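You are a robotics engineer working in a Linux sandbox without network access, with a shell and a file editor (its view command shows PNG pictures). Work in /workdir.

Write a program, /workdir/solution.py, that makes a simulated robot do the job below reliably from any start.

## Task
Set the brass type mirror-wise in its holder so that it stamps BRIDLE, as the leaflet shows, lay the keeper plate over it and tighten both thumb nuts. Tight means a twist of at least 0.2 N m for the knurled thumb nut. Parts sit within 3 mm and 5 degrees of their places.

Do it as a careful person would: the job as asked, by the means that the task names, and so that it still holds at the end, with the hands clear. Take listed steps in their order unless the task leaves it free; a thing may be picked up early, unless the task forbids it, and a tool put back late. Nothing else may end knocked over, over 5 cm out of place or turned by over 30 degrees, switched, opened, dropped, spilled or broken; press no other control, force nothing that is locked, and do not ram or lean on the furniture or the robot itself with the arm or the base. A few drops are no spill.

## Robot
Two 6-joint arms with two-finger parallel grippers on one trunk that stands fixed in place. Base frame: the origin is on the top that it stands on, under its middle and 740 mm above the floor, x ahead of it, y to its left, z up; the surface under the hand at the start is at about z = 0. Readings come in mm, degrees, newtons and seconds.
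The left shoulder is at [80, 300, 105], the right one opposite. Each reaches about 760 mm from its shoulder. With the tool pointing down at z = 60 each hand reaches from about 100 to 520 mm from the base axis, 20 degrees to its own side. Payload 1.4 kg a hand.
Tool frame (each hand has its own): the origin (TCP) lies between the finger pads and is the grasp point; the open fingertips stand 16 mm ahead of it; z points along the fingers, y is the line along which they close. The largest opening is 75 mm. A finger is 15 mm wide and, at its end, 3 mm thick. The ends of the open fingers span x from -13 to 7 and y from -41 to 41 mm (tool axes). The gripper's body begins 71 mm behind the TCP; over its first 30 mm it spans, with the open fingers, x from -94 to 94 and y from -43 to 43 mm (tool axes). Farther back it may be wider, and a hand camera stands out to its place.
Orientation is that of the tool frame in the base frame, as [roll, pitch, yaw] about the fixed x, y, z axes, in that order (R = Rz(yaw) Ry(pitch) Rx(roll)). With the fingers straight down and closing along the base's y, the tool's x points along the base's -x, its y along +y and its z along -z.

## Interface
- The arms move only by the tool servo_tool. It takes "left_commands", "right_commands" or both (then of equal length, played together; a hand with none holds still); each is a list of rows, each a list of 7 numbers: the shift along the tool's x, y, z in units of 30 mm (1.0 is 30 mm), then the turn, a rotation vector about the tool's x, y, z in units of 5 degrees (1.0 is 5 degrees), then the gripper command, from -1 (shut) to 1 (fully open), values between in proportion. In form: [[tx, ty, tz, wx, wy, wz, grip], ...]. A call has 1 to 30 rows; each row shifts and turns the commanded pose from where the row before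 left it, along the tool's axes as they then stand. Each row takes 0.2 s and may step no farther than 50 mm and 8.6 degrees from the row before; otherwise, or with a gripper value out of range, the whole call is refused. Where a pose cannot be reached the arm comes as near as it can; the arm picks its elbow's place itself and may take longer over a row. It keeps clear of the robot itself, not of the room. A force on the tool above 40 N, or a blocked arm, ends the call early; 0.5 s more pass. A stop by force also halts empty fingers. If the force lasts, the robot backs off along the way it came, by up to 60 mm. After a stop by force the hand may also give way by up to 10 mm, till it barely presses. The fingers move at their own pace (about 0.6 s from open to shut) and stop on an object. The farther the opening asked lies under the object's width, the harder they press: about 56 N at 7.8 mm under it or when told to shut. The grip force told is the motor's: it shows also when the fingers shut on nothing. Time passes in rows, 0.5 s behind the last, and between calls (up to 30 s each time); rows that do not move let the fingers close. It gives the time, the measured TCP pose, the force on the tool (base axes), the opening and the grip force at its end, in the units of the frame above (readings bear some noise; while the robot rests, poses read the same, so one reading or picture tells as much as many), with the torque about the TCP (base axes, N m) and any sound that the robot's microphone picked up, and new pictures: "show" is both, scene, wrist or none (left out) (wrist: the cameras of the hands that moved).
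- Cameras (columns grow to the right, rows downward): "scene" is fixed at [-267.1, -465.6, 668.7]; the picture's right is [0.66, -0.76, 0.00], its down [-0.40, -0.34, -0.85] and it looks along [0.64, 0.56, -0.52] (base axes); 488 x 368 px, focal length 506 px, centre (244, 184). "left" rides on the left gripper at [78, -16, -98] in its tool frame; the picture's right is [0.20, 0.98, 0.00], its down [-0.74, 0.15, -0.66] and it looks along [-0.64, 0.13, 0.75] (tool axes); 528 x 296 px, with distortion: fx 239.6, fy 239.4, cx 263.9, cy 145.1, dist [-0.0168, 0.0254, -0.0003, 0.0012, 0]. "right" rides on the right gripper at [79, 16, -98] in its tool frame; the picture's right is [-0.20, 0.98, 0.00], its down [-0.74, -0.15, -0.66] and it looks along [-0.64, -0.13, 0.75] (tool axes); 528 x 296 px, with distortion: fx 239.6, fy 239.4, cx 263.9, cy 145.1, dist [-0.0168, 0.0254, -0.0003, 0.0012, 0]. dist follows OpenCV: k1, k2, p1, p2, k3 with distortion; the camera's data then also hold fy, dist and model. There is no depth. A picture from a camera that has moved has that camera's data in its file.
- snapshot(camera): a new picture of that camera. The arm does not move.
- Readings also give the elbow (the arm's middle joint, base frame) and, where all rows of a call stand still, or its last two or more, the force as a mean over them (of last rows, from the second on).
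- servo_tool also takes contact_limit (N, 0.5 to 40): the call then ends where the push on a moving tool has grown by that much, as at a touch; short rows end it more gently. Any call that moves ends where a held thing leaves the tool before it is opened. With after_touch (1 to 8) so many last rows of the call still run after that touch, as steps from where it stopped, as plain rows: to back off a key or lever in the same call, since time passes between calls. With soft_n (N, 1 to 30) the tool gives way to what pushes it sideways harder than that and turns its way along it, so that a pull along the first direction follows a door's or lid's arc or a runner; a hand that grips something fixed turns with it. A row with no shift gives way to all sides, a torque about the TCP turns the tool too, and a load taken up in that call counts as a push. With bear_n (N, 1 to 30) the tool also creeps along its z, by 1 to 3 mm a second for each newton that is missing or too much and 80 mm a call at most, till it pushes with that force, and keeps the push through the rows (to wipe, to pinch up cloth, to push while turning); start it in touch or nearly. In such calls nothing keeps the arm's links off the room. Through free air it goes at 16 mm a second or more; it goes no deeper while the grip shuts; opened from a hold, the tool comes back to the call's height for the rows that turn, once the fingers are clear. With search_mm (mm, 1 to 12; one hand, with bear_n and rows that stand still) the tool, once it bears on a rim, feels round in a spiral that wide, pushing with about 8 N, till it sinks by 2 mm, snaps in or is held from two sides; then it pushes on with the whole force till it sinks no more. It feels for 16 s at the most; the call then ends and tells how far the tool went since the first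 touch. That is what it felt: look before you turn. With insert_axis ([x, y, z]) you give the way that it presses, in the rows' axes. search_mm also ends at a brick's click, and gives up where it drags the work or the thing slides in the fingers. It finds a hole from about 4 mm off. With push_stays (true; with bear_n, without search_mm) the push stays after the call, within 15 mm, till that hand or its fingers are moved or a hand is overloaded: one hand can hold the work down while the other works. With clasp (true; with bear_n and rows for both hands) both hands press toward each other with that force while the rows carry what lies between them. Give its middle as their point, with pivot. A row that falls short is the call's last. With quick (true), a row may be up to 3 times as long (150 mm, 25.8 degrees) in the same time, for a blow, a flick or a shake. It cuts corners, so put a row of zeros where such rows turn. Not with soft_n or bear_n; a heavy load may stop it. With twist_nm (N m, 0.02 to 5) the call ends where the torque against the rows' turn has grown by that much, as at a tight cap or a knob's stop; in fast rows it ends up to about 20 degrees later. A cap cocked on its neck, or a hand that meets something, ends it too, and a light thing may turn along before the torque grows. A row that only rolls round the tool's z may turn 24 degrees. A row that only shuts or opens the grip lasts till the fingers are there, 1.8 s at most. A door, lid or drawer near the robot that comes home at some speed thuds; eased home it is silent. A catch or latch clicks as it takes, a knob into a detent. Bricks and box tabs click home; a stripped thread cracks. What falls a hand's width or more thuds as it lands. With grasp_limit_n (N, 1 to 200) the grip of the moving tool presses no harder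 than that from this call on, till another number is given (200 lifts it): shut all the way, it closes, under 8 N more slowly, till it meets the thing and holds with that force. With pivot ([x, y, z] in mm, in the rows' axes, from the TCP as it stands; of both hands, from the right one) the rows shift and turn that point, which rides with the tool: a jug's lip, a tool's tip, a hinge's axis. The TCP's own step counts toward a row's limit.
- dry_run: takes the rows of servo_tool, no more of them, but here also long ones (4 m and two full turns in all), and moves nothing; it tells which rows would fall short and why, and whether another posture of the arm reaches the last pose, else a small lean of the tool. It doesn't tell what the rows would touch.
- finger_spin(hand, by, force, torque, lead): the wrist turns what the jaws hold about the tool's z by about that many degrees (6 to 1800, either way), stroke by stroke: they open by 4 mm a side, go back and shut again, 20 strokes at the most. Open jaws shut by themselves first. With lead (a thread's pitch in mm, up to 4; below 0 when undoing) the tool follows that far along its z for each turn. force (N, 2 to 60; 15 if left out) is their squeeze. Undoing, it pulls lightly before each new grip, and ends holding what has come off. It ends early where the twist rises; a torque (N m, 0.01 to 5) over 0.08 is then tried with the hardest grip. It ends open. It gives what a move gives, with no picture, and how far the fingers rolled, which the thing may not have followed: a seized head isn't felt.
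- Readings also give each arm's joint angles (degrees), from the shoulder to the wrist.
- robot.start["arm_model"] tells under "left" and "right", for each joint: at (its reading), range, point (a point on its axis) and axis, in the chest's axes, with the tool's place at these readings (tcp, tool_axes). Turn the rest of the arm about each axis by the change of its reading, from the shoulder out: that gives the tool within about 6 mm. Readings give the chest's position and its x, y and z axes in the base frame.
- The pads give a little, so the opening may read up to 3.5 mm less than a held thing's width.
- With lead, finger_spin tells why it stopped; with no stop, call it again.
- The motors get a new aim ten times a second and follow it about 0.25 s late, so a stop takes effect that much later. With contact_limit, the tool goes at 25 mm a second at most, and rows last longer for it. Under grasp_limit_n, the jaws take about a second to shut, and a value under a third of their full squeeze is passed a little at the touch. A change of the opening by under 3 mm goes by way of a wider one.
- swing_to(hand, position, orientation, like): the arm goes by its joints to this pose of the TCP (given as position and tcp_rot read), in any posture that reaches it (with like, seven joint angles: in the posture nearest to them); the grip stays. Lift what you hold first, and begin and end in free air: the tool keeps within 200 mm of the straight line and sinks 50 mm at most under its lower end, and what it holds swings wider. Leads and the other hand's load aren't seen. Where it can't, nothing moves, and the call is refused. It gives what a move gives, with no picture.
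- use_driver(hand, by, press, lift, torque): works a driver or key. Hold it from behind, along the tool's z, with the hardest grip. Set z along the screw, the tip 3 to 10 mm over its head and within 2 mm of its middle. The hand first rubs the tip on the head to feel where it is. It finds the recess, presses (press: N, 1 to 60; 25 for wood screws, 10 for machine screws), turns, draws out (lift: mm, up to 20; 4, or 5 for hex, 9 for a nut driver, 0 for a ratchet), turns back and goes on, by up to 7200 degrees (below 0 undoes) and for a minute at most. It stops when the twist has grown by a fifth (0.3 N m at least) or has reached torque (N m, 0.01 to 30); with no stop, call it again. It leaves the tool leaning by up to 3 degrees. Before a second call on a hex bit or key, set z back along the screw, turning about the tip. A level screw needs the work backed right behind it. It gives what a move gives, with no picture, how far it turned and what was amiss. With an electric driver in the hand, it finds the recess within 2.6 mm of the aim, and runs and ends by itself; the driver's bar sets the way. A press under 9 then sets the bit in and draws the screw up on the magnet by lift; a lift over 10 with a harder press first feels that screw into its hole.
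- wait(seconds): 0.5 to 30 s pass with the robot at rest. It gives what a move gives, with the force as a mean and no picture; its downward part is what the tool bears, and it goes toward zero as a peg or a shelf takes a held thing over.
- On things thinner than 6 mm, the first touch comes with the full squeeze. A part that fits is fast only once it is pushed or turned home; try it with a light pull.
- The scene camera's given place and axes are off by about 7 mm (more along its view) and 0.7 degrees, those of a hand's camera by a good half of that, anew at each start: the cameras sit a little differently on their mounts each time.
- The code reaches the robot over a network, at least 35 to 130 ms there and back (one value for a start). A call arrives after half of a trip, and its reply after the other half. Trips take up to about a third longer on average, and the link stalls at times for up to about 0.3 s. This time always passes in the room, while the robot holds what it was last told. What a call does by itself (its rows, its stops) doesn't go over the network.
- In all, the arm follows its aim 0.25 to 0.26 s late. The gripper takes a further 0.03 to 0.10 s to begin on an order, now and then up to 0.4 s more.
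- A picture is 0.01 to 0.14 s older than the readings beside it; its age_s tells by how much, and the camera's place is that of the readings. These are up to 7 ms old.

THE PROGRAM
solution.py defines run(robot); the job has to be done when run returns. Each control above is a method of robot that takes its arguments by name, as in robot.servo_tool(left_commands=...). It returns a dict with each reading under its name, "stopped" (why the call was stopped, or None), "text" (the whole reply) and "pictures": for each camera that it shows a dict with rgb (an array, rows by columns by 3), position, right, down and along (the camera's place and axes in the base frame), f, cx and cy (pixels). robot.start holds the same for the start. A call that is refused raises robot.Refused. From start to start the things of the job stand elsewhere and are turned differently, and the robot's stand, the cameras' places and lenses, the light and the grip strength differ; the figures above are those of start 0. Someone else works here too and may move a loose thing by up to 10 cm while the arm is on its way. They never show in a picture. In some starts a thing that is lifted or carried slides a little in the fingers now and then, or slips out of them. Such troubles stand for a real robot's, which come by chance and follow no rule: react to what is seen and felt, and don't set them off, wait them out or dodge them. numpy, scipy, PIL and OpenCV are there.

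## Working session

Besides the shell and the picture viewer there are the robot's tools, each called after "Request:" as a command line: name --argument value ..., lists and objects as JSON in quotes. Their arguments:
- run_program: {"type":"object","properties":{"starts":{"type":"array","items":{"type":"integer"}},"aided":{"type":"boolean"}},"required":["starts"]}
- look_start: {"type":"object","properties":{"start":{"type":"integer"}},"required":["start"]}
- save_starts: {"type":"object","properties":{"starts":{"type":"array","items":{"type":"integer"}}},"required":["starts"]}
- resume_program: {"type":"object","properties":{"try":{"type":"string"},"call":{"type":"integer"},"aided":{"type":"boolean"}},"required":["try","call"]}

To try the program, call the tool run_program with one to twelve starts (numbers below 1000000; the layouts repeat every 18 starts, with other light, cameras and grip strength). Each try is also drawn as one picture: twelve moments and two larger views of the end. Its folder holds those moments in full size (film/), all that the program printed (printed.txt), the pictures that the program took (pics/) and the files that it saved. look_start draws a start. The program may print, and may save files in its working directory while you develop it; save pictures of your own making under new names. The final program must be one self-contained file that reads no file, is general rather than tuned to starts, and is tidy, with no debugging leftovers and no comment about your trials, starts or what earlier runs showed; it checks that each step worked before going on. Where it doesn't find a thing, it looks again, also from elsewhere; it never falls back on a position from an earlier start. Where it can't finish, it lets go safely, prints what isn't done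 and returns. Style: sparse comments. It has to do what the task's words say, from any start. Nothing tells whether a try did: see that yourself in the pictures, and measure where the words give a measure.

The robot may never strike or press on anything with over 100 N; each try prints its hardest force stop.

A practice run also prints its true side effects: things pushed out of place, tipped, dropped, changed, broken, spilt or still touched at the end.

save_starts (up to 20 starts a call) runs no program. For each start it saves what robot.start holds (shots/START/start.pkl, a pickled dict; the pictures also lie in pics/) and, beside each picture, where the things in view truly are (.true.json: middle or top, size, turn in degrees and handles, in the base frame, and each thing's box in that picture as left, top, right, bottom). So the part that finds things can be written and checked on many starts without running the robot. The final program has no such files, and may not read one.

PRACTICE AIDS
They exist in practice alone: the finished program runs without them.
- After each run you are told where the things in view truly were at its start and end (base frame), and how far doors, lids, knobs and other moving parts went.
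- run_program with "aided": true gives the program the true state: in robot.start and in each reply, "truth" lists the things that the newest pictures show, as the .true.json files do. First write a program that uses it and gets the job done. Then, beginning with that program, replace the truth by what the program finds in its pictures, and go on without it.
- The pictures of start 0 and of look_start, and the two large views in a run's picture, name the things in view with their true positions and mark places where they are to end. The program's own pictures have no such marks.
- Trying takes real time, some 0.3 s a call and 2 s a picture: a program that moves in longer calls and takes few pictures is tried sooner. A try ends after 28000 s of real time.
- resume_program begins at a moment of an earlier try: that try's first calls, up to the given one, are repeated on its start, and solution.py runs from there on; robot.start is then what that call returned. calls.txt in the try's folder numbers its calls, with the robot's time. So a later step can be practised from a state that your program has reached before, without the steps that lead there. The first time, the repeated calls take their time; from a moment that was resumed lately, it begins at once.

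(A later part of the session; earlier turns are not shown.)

```bash
cd /workdir; cat src/g_steps.py; cat dev/wrap.py dev/x7.py dev/build.py dev/lib.py dev/rp.py dev/ed.py
```

```text
# ---------------------------------------------------------------- the job

STUDS, TIGHT, STROKE_OPENING = (STUD_SPACING, -STUD_SPACING), 0.4, 42


class Job(Handler):
    def on_holder(self, x, z, yaw=0):
        return self.world.get('holder').pose @ flat(x, 0, z, yaw)

    def block(self, letter):
        self.search(f'the {letter} block', lambda: self.world.sure(letter), self.stand_up)
        return self.world.get(letter)

    def block_places(self, letter):
        return [self.on_holder(SLOTS[letter], POCKET_FLOOR, yaw) for yaw in ((0, 180) if letter == 'I' else (0,))]

    def offset(self, thing, x, z):
        """Where a thing is against a place on the holder: shifts along, across and up, and its tilt."""
        T = inv(self.on_holder(x, z)) @ thing.where()
        return np.r_[T[:3, 3], np.degrees(np.arccos(min(1, abs(T[2, 2]))))]

    def at_place(self, thing, x, z, limits):
        return thing in self.world.things and not thing.hand and (np.abs(self.offset(thing, x, z)) < limits).all()

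    def confirm(self, thing, x, z, limits):
        """Makes sure by a picture that a thing is at its place; in doubt, looks again from elsewhere."""
        for looks_left in (2, 1, 0):
            if thing.seen == self.world.pictures and self.at_place(thing, x, z, limits):
                return
            if looks_left and thing in self.world.things:
                self.world.loosen(thing, ASKEW / 5)
                self.look_at(carry(thing.pose, thing.shape.points), 250 if thing.small else 350)
        raise Setback(f'{thing.title} is not at its place')

    def seat_block(self, letter):
        """The foot enters the pocket tilted, slides to the near wall and so drops in; then it closes up the row."""
        arm, place = self.fetch(lambda: self.block(letter), lambda: self.block_places(letter))
        block, slot, last = arm.held, SLOTS[letter], letter == WORD[-1]
        yaw = wrap(heading(place) - heading(self.on_holder(0, 0)))

        def aim(along, across, z, tilt):
            return self.on_holder(slot, 0) @ pose((along, across, z), rot('x', tilt) @ rot('z', yaw)) @ inv(block.pose)

        self.hover(arm, aim(-7, 3, POCKET_FLOOR, 8))
        for _ in range(3):
            arm.settle(aim(-7, 3, TYPE_TOP + 9, 8), 2.5, 2)
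            arm.lower(aim(-7, 3, POCKET_RIM + 9, 8))
            self.look(arm)
            arm.settle(aim(-7, 3, POCKET_RIM + 6, 8), 2, 1.5, 4)
            along = 10 if last else -6
            arm.aim = arm.reading
            arm.press([aim(along, 3, POCKET_RIM + 4, 8), aim(along, 2, POCKET_RIM - 6, 8), aim(along, -15, POCKET_RIM - 6, 7),
                       aim(along / 2, -10, POCKET_FLOOR - 4, 3), aim(0, 0, POCKET_FLOOR - 6, 0)], 4)
            if self.offset(block, slot, POCKET_FLOOR)[2] < 3:
                break
            arm.ease(1)
        else:
            raise Setback(f'{block.title} did not go into the pocket')
        arm.press([aim(-4 if last else 16, 0, POCKET_FLOOR - 3, 0)], 4)
        arm.ease()
        along = min(self.offset(block, slot, POCKET_FLOOR)[0], 1)
        self.release(arm, self.on_holder(slot + along, POCKET_FLOOR, yaw), resting(1, 1), 8)
        self.world.loosen(self.world.get('holder'), resting(.4, .1))
        self.look(arm)
        self.confirm(block, slot, POCKET_FLOOR, (6, 3, 3, 5))

    def work_down(self, arm, aim, seat, slack, sway):
        """Presses the held part down to its seat, circling ever wider while it catches; tells whether it got there."""
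        def height():
            return self.offset(arm.held, 0, 0)[2]

        arm.aim, reach = arm.reading, 3
        while reach < 8:
            before = height()
            arm.press([aim(0, 0, max(before - 11, seat - 6), 0)])
            if height() < seat + slack:
                return True
            if height() > before - 3:
                depth, phases = height() - 5, np.arange(0, 360, 45) + 100 * reach
                arm.press([aim(*rot('z', phase)[:2, 0] * reach, depth, sway * reach * np.sin(np.radians(2 * phase + 70 * reach)))
                           for phase in phases] + [aim(0, 0, depth, 0)], 7)
                reach += 1
        return height() < seat + slack

    def lay_plate(self):
        arm, place = self.fetch(self.find_plate, lambda: [self.on_holder(0, PLATE_SEAT, yaw) for yaw in (0, 180)])
        plate, yaw = arm.held, heading(place) - heading(self.on_holder(0, 0))

        def aim(along, across, z, spin):
            return self.on_holder(along + .3, z) @ flat(0, across, 0, yaw + spin) @ inv(plate.pose)

        self.hover(arm, aim(0, 0, PLATE_SEAT, 0))
        for _ in range(3):
            arm.settle(aim(0, 0, TYPE_TOP + 5, 0), 1.2, .6)
            self.look(arm)
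            arm.settle(aim(0, 0, TYPE_TOP + 1, 0), .7, .35)
            down = self.work_down(arm, aim, PLATE_SEAT, 2.7, .5)
            self.world.loosen(self.world.get('holder'), resting(.5, .2))
            if down:
                arm.ease()
                self.release(arm, self.on_holder(0, PLATE_SEAT, yaw), np.array([1, 1, 1, 1, .5, .6]))
                self.look(arm)
                return self.confirm(plate, 0, PLATE_SEAT, (4, 4, 3, 3))
            arm.ease(1)
            arm.move(raised(arm.tool, TYPE_TOP + 16 - self.offset(plate, 0, 0)[2]), 6)
            self.world.loosen(plate, (1, 0, 1, 0, 4, 0))
            self.look(arm)
        raise Setback('the plate did not go down over the type')

    def nut_on(self, x):
        return next((nut for nut in self.world.all('nut') if self.at_place(nut, x, NUT_SEAT + 3, (5, 5, 8, 12))), None)

    def loose_nut(self, x):
        def loose():
            return [nut for nut in self.world.sure('nut') if nut is not self.nut_on(-x)]

        self.search('a nut', loose)
        return min(loose(), key=lambda nut: (not nut.hand, norm(self.offset(nut, x, 0)[:2])))

    def set_nut(self, x):
        arm, place = self.fetch(lambda: self.loose_nut(x), lambda: [self.on_holder(x, NUT_START, yaw) for yaw in range(0, 360, 15)])
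        nut, yaw = arm.held, heading(place) - heading(self.on_holder(0, 0))

        def aim(along, across, z, spin):
            return self.on_holder(x + along, z) @ flat(0, across, 0, yaw + spin) @ inv(nut.pose)

        self.hover(arm, aim(0, 0, NUT_START, 0))
        for _ in range(3):
            arm.settle(aim(0, 0, STUD_TOP + 7, 0), 2, 1.5)
            self.look(arm)
            arm.settle(aim(0, 0, STUD_TOP + 2, 0), .9, 1)
            if self.work_down(arm, aim, NUT_START - 1, 1.8, 0) and norm(self.offset(nut, x, 0)[:2]) < 3:
                arm.ease()
                self.release(arm, self.on_holder(x, NUT_START), resting(1, .1), 16)
                self.look(arm)
                return self.confirm(nut, x, NUT_START, (3, 3, 3, 6))
            arm.ease(1)
            arm.move(raised(arm.tool, 10), 6)
        raise Setback('the nut did not go onto its stud')

    def plan_stroke(self, x):
        """The arm, the grasp and the run of headings that turn a nut on this stud farthest in one go."""
        skip, options = [self.nut_on(x), self.world.get('plate'), self.world.get('holder')], []
        for lean, arm in itertools.product(LEANS, self.arms):
            if options and max(options)[0] > 160:
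                break
            grasp = Grasp(0, lean, 26, 4.5)
            free = [arm.can_work(self.on_holder(x, NUT_SEAT, -yaw) @ grasp.pose, STROKE_OPENING, None, skip, 2, 6) for yaw in range(0, 360, 8)]
            for start in np.flatnonzero(np.array(free) & ~np.roll(free, 1)):
                length = np.argmin(np.roll(free, -start))
                options.append((8 * length - abs(lean), len(options), arm, grasp, -8 * (start + np.arange(length))))
        if not options or len(max(options)[4]) < 4:
            raise Setback('no hand has room to turn the nut')
        return max(options)[2:]

    @staticmethod
    def stroke(arm, aim, first, last):
        """Turns the gripped nut, slowly where the twist rises. Gives the heading reached and whether the nut is tight."""
        def reached():
            return first - (heading(aim(first)) - heading(arm.tool) + 30) % 360 + 30

        idle, yaw, alarm = arm.moment[2], first, .2
        while yaw > last + 4:
            stopped = arm.press([aim(each) for each in np.linspace(yaw, last, 2 + int(yaw - last) // 8)[1:]], 12, twist_nm=alarm)
            yaw, alarm = reached() if stopped else last, alarm + .05
            for step in range(14):
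                twist = arm.moment[2] - idle
                if norm(arm.error(aim(yaw))[:2]) > 7 or abs(arm.opening - 26) > 3:
                    raise Setback('the fingers slid off the nut')
                if twist > TIGHT:
                    return yaw, True
                if yaw < last - 1 or not stopped or step > 3 and twist < .12:
                    break
                yaw -= 3
                arm.press([aim(yaw)], 12, rest=1)
        return yaw, False

    def tighten(self, x):
        nut = self.nut_on(x)
        arm, grasp, yaws = self.plan_stroke(x)
        first, last = yaws[[0, -1]]

        def aim(yaw):
            return flat(*nut.pose[:3, 3], heading(self.on_holder(0, 0)) + yaw) @ grasp.pose

        self.use(arm).rise()
        arm.set_opening(STROKE_OPENING, 0)
        self.hover(arm, aim(first))
        arm.settle(arm.above(aim(first), None), 2.5, 2)
        if not arm.lower(raised(aim(first), 4)):
            raise Setback('something was in the way of the nut')
        for _ in range(2 + 2800 // (first - last)):
            self.look(arm)
            if nut is not self.nut_on(x):
                raise Setback('the nut left its stud')
            arm.settle(aim(first), 1.5, 2)
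            arm.aim = arm.reading
            arm.set_opening(0, 4)
            if abs(arm.opening - 26) > 2.5:
                raise Setback('the nut was not caught on its stud')
            yaw, tight = self.stroke(arm, aim, first, last)
            nut.pose = raised(nut.pose, -min(PITCH * (first - yaw) / 360, self.offset(nut, x, NUT_SEAT)[2]))
            arm.set_opening(STROKE_OPENING)
            self.world.loosen(self.world.get('holder'), resting(.3, .1))
            if tight:
                arm.rise()
                self.world.loosen(nut, (0, 0, 3, 0, 0, 0))
                self.look(arm)
                return self.confirm(nut, x, NUT_SEAT, (3, 3, 3, 6))
            if arm.press([aim(each) for each in np.linspace(yaw, first, 2 + int(first - yaw) // 8)[1:]], 12):
                raise Setback('the hand met something beside the nut')
        raise Setback('the nut does not get tight')

    def fasten(self, x):
        if not self.nut_on(x):
            self.set_nut(x)
        self.tighten(x)

    def clear_hands(self):
        for arm in self.arms:
            if not arm.held and arm.grip < -.99 and arm.opening > 5:
                arm.set_opening(STROKE_OPENING)
            arm.rise()
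            if arm.held:
                self.put_down(arm)

    def insist(self, step, *arguments):
        """After a setback the hands are emptied and the holder is looked over, and the step begins anew."""
        for attempt in range(8):
            try:
                if attempt:
                    self.clear_hands()
                    if self.world.get('holder'):
                        self.look_at(carry(self.on_holder(0, 0), HOLDER.points), 330)
                return step(*arguments)
            except Setback as setback:
                last = setback
                print(f'Setback: {setback}.')
        raise last

    def steps(self):
        yield 'finding the parts', self.survey
        for letter in WORD:
            yield f'setting the {letter}', self.seat_block, letter
        yield 'laying the keeper plate', self.lay_plate
        for x, name in zip(STUDS, ('right', 'left')):
            yield f'tightening the {name} nut', self.fasten, x

    def withdraw(self):
        for action in (self.clear_hands, *(arm.park for arm in self.arms)):
            try:
                action()
            except Setback as setback:
                print(f'While withdrawing: {setback}.')


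def run(robot):
    job = Job(robot)
    steps = list(job.steps())
    try:
        while steps:
            job.insist(*steps[0][1:])
            steps.pop(0)
    except Setback as setback:
        print(f'Gave up, as {setback}. Not done: {", ".join(step[0] for step in steps)}.')
    else:
        print(f'The type is set to stamp {WORD}, the keeper plate is on and both nuts are tight.')
    job.withdraw()
# ---- development wrapper
import pickle, time, sys, os, traceback
np.set_printoptions(precision=2, suppress=True, linewidth=200)
def tname(t):
    n = t['name']
    return n.split()[2].upper() if 'letter' in n else 'nut' if 'nut' in n else 'plate' if 'plate' in n else 'holder' if 'holder' in n else 'leaflet' if 'leaflet' in n else None
LIMIT = 3600
class Recorder:
    def __init__(s, robot):
        s.robot, s.start, s.Refused, s.n, s.truth = robot, robot.start, robot.Refused, 0, {}
        s.f = open('log.pkl', 'wb'); s.keep('start', {}, robot.start); s.t0 = time.time(); s.inside = 0
    def keep(s, name, kw, r):
        pickle.dump((name, kw, dict(r, real=time.time())), s.f); s.f.flush()
        if r.get('pictures'): s.fresh = r.get('truth') or []
    def __getattr__(s, name):
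        def call(**kw):
            if time.time() - s.t0 > LIMIT: raise SystemError('dev time limit')
            t = time.time(); r = getattr(s.robot, name)(**kw); s.inside += time.time() - t; s.n += 1; s.keep(name, kw, r)
            if r.get('stopped'): print(f'   [{s.n}] stopped:', r['stopped'])
            extra = [k for k in r if not k.startswith(('left_', 'right_', 'chest', 'left joints', 'right joints')) and k not in ('stopped', 'text', 'pictures', 'truth', 'time_s')]
            if extra: print(f'   [{s.n}] extra:', {k: r[k] for k in extra})
            return r
        return call
def truth_errors(world, truth, arm):
    out = []
    for th in world.things:
        if th.misses: out.append(th.name + '!' * th.misses)
        if th.seen != world.pictures: continue
        c = [t for t in truth if tname(t) == th.name or th.name == 'block' and 'letter' in t['name']]; W = th.where()
        if th.name == 'leaflet' or not c: out.append(f'{th.name}@{W[0,3]:.0f},{W[1,3]:.0f},{heading(W):.0f}'); continue
        P = carry(W, th.shape.centre)
        t = min(c, key=lambda t: norm(np.array(t['centre'][:2]) - P[:2])); d = P - t['centre']
        a = 0 if th.name == 'nut' else wrap(heading(W) - t['yaw'])
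        if th.name in 'IH' or not th.small: a = wrap(2 * a) / 2
        out.append(f"{th.name}{'*' if th.hand else ''} {d[0]:.1f},{d[1]:.1f},{d[2]:.1f},{a:.0f}")
    return ' | '.join(out) + (' hints ' + ' '.join(f'{k[0]}{s[0]:.0f},{s[1]:.0f}' for k, s in world.hints) if world.hints else '')
REC = None
_init = Sighting.__init__
def _logged(self, world, arm, picture):
    pickle.dump((REC.n, dump_world(world), arm.name, picture, REC.fresh), REC.g); REC.g.flush()
    t = time.time(); _init(self, world, arm, picture)
    print(f'  [{REC.n}] pic {world.pictures} {arm.name[0]} {time.time() - t:.1f}s', truth_errors(world, REC.fresh, arm))
Sighting.__init__ = _logged
SHAPES = dict(BLOCKS, holder=HOLDER, plate=PLATE, nut=NUT, leaflet=LEAFLET, rests=RESTS, block=PLAIN_BLOCK)
def dump_world(w):
    plain = lambda o, drop: {k: v for k, v in vars(o).items() if k not in drop}
    return pickle.dumps(dict(world=plain(w, ('arms', 'things')),
        arms=[dict(plain(a, ('robot', 'world', 'lens', 'model', 'held', 'reply')), lens=vars(a.lens), model=(a.side, a.model.drawn_mount, a.model.errors)) for a in w.arms],
        things=[dict(plain(t, ('shape', 'hand')), hand=t.hand and w.arms.index(t.hand)) for t in w.things]))
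def load_world(data, robot=None):
    d = pickle.loads(data); w = World(); vars(w).update(d['world'])
    for a in d['arms']:
        arm = Arm.__new__(Arm); vars(arm).update(a, robot=robot, world=w, held=None); arm.lens = Lens.__new__(Lens); vars(arm.lens).update(a['lens']); arm.model = Calibration(*a['model']); w.arms.append(arm)
    for t in d['things']:
        th = Thing(t['name'], SHAPES[t['name']], t['pose'], t['slot']); vars(th).update(t); th.hand = None if t['hand'] is None else w.arms[t['hand']]
        if th.hand: th.hand.held = th
        w.things.append(th)
    return w
def checkpoint(job, label=''):
    state = {k: v for k, v in vars(job).items() if k not in ('world', 'arms', 'left', 'right')}
    pickle.dump((dump_world(job.world), state), open(f'cp{REC.n}.pkl', 'wb')); print(f'== checkpoint {REC.n} {label}')
def restore(path, robot):
    data, state = pickle.load(open(path, 'rb')); job = Job.__new__(Job); vars(job).update(state)
    job.world = load_world(data, robot); job.arms = job.world.arms
    for a in job.arms:
        a.read(robot.start)
        if not hasattr(a, 'aim'): a.aim = a.reading
    return job
def begin(robot):
    global REC
    REC = Recorder(robot); REC.g = open('sight.pkl', 'wb'); REC.fresh = robot.start.get('truth') or []
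    return REC
def finish():
    print(f'calls {REC.n} real {time.time() - REC.t0:.0f}s of which robot {REC.inside:.0f}s')

VERBOSE = True
_move = Arm.move
def _lmove(self, T, stride=20.0, **o):
    e0 = self.error(T); r = _move(self, T, stride, **o)
    if VERBOSE: print(f'    [{REC.n}] move', e0, '->', self.error(T), 'F', self.force, o or '')
    return r
Arm.move = _lmove
def traced(cls, name, show=lambda *a, **k: ''):
    f = getattr(cls, name)
    def g(self, *a, **k):
        print(f'[{REC.n}] {name}', show(*a, **k)); t = time.time() - REC.inside; r = f(self, *a, **k); t = time.time() - REC.inside - t
        if t > 3: print(f'   ({name} computed {t:.0f}s)')
        return r
    setattr(cls, name, g)
traced(Handler, 'pick', lambda t, a, g: f'{t.name} {a.name} at {t.pose[:2,3]} grasp {turn_of(g.pose @ pose(R=DOWN)).round()} cost {g.cost}')
traced(Handler, 'set_aside', lambda a, w: f'{w[:2,3]} {heading(w):.0f}')
traced(Handler, 'choose_grasp')
def held_state(arm):
    th, h = arm.held, arm.world.get('holder')
    if not th: return ''
    T = inv(h.pose) @ th.where()
    return f'{th.name} {T[:3, 3]} rot {np.r_[turn_of(T @ flat(0, 0, 0, -heading(T)))[:2], heading(T)]}'
_press = Arm.press
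def _lpress(self, targets, *a, **o):
    r = _press(self, targets, *a, **o)
    if VERBOSE: print(f'    [{REC.n}] press ->', held_state(self), 'F', self.force, 'M', self.moment, o or '')
    return r
Arm.press = _lpress
traced(Handler, 'stand_up')

def tr(kind):
    return [(t['centre'], t['yaw'], t['tilt']) for t in REC.fresh if tname(t) == kind]
traced(Job, 'plan_stroke')

def records(path):
    out = []
    with open(path, 'rb') as f:
        while True:
            try: out.append(pickle.load(f))
            except Exception: return out
def restore_at(run, n, robot, cp):
    """The job as it was at the picture taken in call n."""
    job = restore(f'/workdir/runs/{run}/{cp}.pkl', robot)
    rec = next(r for r in records(f'/workdir/runs/{run}/sight.pkl') if r[0] == n)
    job.world = load_world(rec[1], robot); job.arms = job.world.arms
    for a in job.arms: a.read(robot.start)
    return job
LIMIT = 3900
import json
def layout_of(robot):
    best = None
    for s in range(18):
        mine = [t for t in robot.start.get('truth') or [] if tname(t)]
        ref = [t for c in ('scene', 'left', 'right') for t in json.load(open(f'/workdir/shots/{s}/pics/000_{c}.true.json'))['things'] if tname(t)]
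        d = sum(min([norm(np.array(t['centre']) - u['centre']) for u in ref if u['name'] == t['name']] + [50]) for t in mine)
        if best is None or d < best[0]: best = d, s
    return best[1]
_insist = Job.insist
def _linsist(self, step, *a):
    print(f'==== [{REC.n}] {step.__name__} {a} t={time.time() - REC.t0:.0f}')
    r = _insist(self, step, *a); checkpoint(self, f'{step.__name__} {a}')
    print('     true', [(tname(t), t['centre'], t['yaw'], t['tilt']) for t in REC.fresh if tname(t) and tname(t) != 'leaflet' and self.world.get('holder') and norm(np.array(t['centre'][:2]) - self.world.get('holder').pose[:2, 3]) < 125])
    return r
Job.insist = _linsist
_stroke = Job.stroke
def _lstroke(arm, aim, first, last):
    r = _stroke(arm, aim, first, last); print(f'   stroke {first}..{last} ->', r, 'M', arm.moment[2], 'open', arm.opening, 'err', arm.error(aim(r[0]))); return r
Job.stroke = staticmethod(_lstroke)
_call = Arm.call
def _lcall(self, **kw):
    try: return _call(self, **kw)
    finally:
        for l in self.reply['text'].split('\n'):
            if 'sound' in l or 'hear' in l: print(f'   [{REC.n}]', l)
Arm.call = _lcall
def drop(job, locate, places, along, across, rng):
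    arm, place = job.fetch(locate, places); thing = arm.held
    where = shifted(place, (job.on_holder(along, 0) @ flat(0, across, 0, 0))[:3, 3] * (1, 1, 0) - place[:3, 3] * (1, 1, 0)) @ flat(0, 0, 0, rng.uniform(-12, 12) * (2 if thing.small else 1))
    way = rot('z', rng.uniform(90, 270))[:, 0]; speed = rng.uniform(3, 25)
    job.hover(arm, shifted(where, way * speed * 2.5) @ inv(thing.pose))
    step = arm.reading[:3, :3].T @ (-way * speed) / 30
    grip = (arm.width + 8) / 37.5 - 1
    arm.held = None; thing.pose, thing.hand = where, None; job.world.lose(thing); spot = job.world.hints[0][1]
    arm.grip = grip
    arm.call(**{arm.name + '_commands': [[*map(float, step), 0, 0, 0, -1. if i < 2 else float(grip)] for i in range(5)]}); arm.aim = arm.reading
    print(f'#### [{REC.n}] dropped {thing.name} at {spot} speed {speed:.0f}')
    for i in range(3):
        job.look_at(spot + (grid((-22, 22), (-22, 22), (-5, 30)) if thing.small else grid((-50, 0, 50), (-110, 0, 110), (25,))), 260 if thing.small else 350)
        print('      true', thing.name, tr(thing.name), tr('holder'))
        t = min(tr(thing.name), key=lambda t: norm(np.array(t[0]) - spot), default=None)
        if t: spot = np.r_[t[0][:2], BOARD + 10]
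def drops(robot, s):
    global TRAVEL_HEIGHT
    rng = np.random.default_rng(s); job = Job(robot); job.survey()
    if s == 11:
        job.insist(job.lay_plate)
        for along in (80, -60):
            job.insist(drop, job, lambda: min([n for n in (job.search('nut', lambda: [n for n in job.world.sure('nut') if abs(job.offset(n, 0, 0)[1]) > 70]), job.world.sure('nut'))[1]], key=lambda n: -abs(job.offset(n, 0, 0)[1])),
                 lambda: [job.on_holder(along, NUT_START, yaw) for yaw in range(0, 360, 15)], along, rng.uniform(-20, 20), rng)
        return
    for letter in 'BR': job.insist(job.seat_block, letter)
    for letter, along in zip('IDLE', (-95, -30, 95, 35)):
        job.insist(drop, job, lambda: job.block(letter), lambda: [job.on_holder(along, 60)], along + rng.uniform(-8, 8), rng.uniform(-28, 28), rng)
_run = run
def run(robot):
    robot = begin(robot); s = layout_of(robot); print('layout', s, os.getcwd())
    try:
        if s in (3, 12, 16, 11): drops(robot, s)
        else: _run(robot)
    except Exception: traceback.print_exc(file=sys.stdout)
    finish()
import sys, glob
def text(extra=()):
    parts = [open(f).read().rstrip('\n') for f in sorted(glob.glob('/workdir/src/[a-z]_*.py'))] + [open(f).read() for f in extra]
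    return '\n\n\n'.join(parts).rstrip('\n') + '\n'
if __name__ == '__main__':
    open('/workdir/solution.py', 'w').write(text(sys.argv[1:]))
import os; os.environ['OMP_NUM_THREADS'] = os.environ['OPENBLAS_NUM_THREADS'] = '1'
import sys, pickle, json, time, types; sys.path.insert(0, '/workdir/dev')
import build
from mont import montage
open('/tmp/sol.py', 'w').write(build.text()); sys.path.insert(0, '/tmp')
import sol
from sol import *
np.set_printoptions(precision=2, suppress=True, linewidth=200)
def tname(t):
    n = t['name']
    return n.split()[2].upper() if 'letter' in n else 'nut' if 'nut' in n else 'plate' if 'plate' in n else 'holder' if 'holder' in n else 'leaflet' if 'leaflet' in n else None
def truth_of(s):
    th = {}
    for c in ('scene', 'left', 'right'):
        for t in json.load(open(f'/workdir/shots/{s % 18}/pics/000_{c}.true.json'))['things']: th[(t['name'], tuple(t['centre']))] = t
    return list(th.values())
def errors(world, truth):
    out = []
    for th in world.things:
        c = [t for t in truth if tname(t) == th.name]; W = th.where()
        if th.name == 'leaflet': out.append(f'leaf {W[0,3]:.0f},{W[1,3]:.0f},{heading(W):.0f}'); continue
        if not c: out.append(f'{th.name}? {W[:3,3].round(0)}'); continue
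        t = min(c, key=lambda t: norm(np.array(t['centre'][:2]) - W[:2, 3])); d = W[:2, 3] - t['centre'][:2]
        a = 0 if th.name == 'nut' else wrap(heading(W) - t['yaw'])
        if th.name in 'IH' or not th.small: a = wrap(2 * a) / 2
        out.append(f"{th.name}{'!' * th.misses} {d[0]:.1f},{d[1]:.1f},{a:.0f}")
    return ' | '.join(out)
def overlay(S, rgb, k=2):
    im = cv2.resize(rgb[..., ::-1], None, fx=k, fy=k, interpolation=cv2.INTER_CUBIC)
    cs = cv2.findContours(cv2.resize(S.view.mask, None, fx=k, fy=k), cv2.RETR_LIST, cv2.CHAIN_APPROX_NONE)[0]; cv2.drawContours(im, cs, -1, (255, 0, 255), 1)
    labels = []
    for th in S.world.things:
        if th.hand not in (None, S.arm): continue
        M = S.relative(th); uv, n, _ = Fit(S.view, th.shape, M, np.eye(6), S.blockers(th)).edges(M)
        c = (0, 255, 0) if th.seen == S.world.pictures else (0, 0, 255)
        for p in (uv + .5) * k - .5: cv2.circle(im, tuple(np.round(p * 16).astype(int)), 8, c, -1, cv2.LINE_AA, 4)
        if len(uv): labels.append((th.name, uv.mean(0) * k, c))
    for kind, spot in S.world.hints:
        p = carry(inv(S.arm.camera), spot)
        if p[2] > 30: cv2.circle(im, tuple((S.view.project(p) * k).astype(int)), 14, (255, 255, 0), 1)
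    im = np.ascontiguousarray(im[::-1, ::-1])
    for n, p, c in labels: cv2.putText(im, n, (int(im.shape[1] - p[0] + 15), int(im.shape[0] - p[1] - 15)), 0, .5, c, 1)
    return im
"""rp.py run cols scale pics... : re-runs the sightings from their saved states and draws them"""
from lib import *
exec(open('/workdir/dev/wrap.py').read().replace('Sighting.__init__ = _logged', ''), vars(sol))
def records(path):
    out = []
    with open(path, 'rb') as f:
        while True:
            try: out.append(pickle.load(f))
            except Exception: return out
def redo(rec):
    n, data, name, pic, truth = rec; w = sol.load_world(data); arm = next(a for a in w.arms if a.name == name)
    return Sighting(w, arm, pic)
def rundir(r):
    import glob; return glob.glob(f'/workdir/runs/*{r}')[-1] if not os.path.isdir(r) else r
if __name__ == '__main__':
    R = records(rundir(sys.argv[1]) + '/sight.pkl'); ims = []; k = float(sys.argv[3])
    first = pickle.loads(R[0][1])['world']['pictures']
    ids = [i for a in sys.argv[4:] for i in (range(int(a.split('-')[0]), int(a.split('-')[-1]) + 1))] or range(first + 1, first + len(R) + 1)
    for i in ids:
        rec = R[i - 1 - first]; S = redo(rec); im = overlay(S, rec[3]['rgb'], k) if k > 0 else np.ascontiguousarray(cv2.resize(rec[3]['rgb'], None, fx=-k, fy=-k, interpolation=cv2.INTER_CUBIC)[::-1, ::-1, ::-1])
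        cv2.putText(im, f'{i} [{rec[0]}]', (4, 14), 0, .5, (0, 255, 255), 1); ims.append(im)
        print(i, sol.truth_errors(S.world, rec[4], S.arm)[:230])
    montage(ims, '/tmp/m.png', int(sys.argv[2]))
def sub(path, old, new):
    path = '/workdir/src/' + path; s = open(path).read(); assert s.count(old) == 1, (path, s.count(old), old); open(path, 'w').write(s.replace(old, new))
def between(path, first, last, new):
    """Replaces from the start of first up to the start of last."""
    path = '/workdir/src/' + path; s = open(path).read(); assert s.count(first) == 1, (path, s.count(first), first)
    i = s.index(first); j = s.index(last, i + 1) if last else len(s); open(path, 'w').write(s[:i] + new + s[j:])
```

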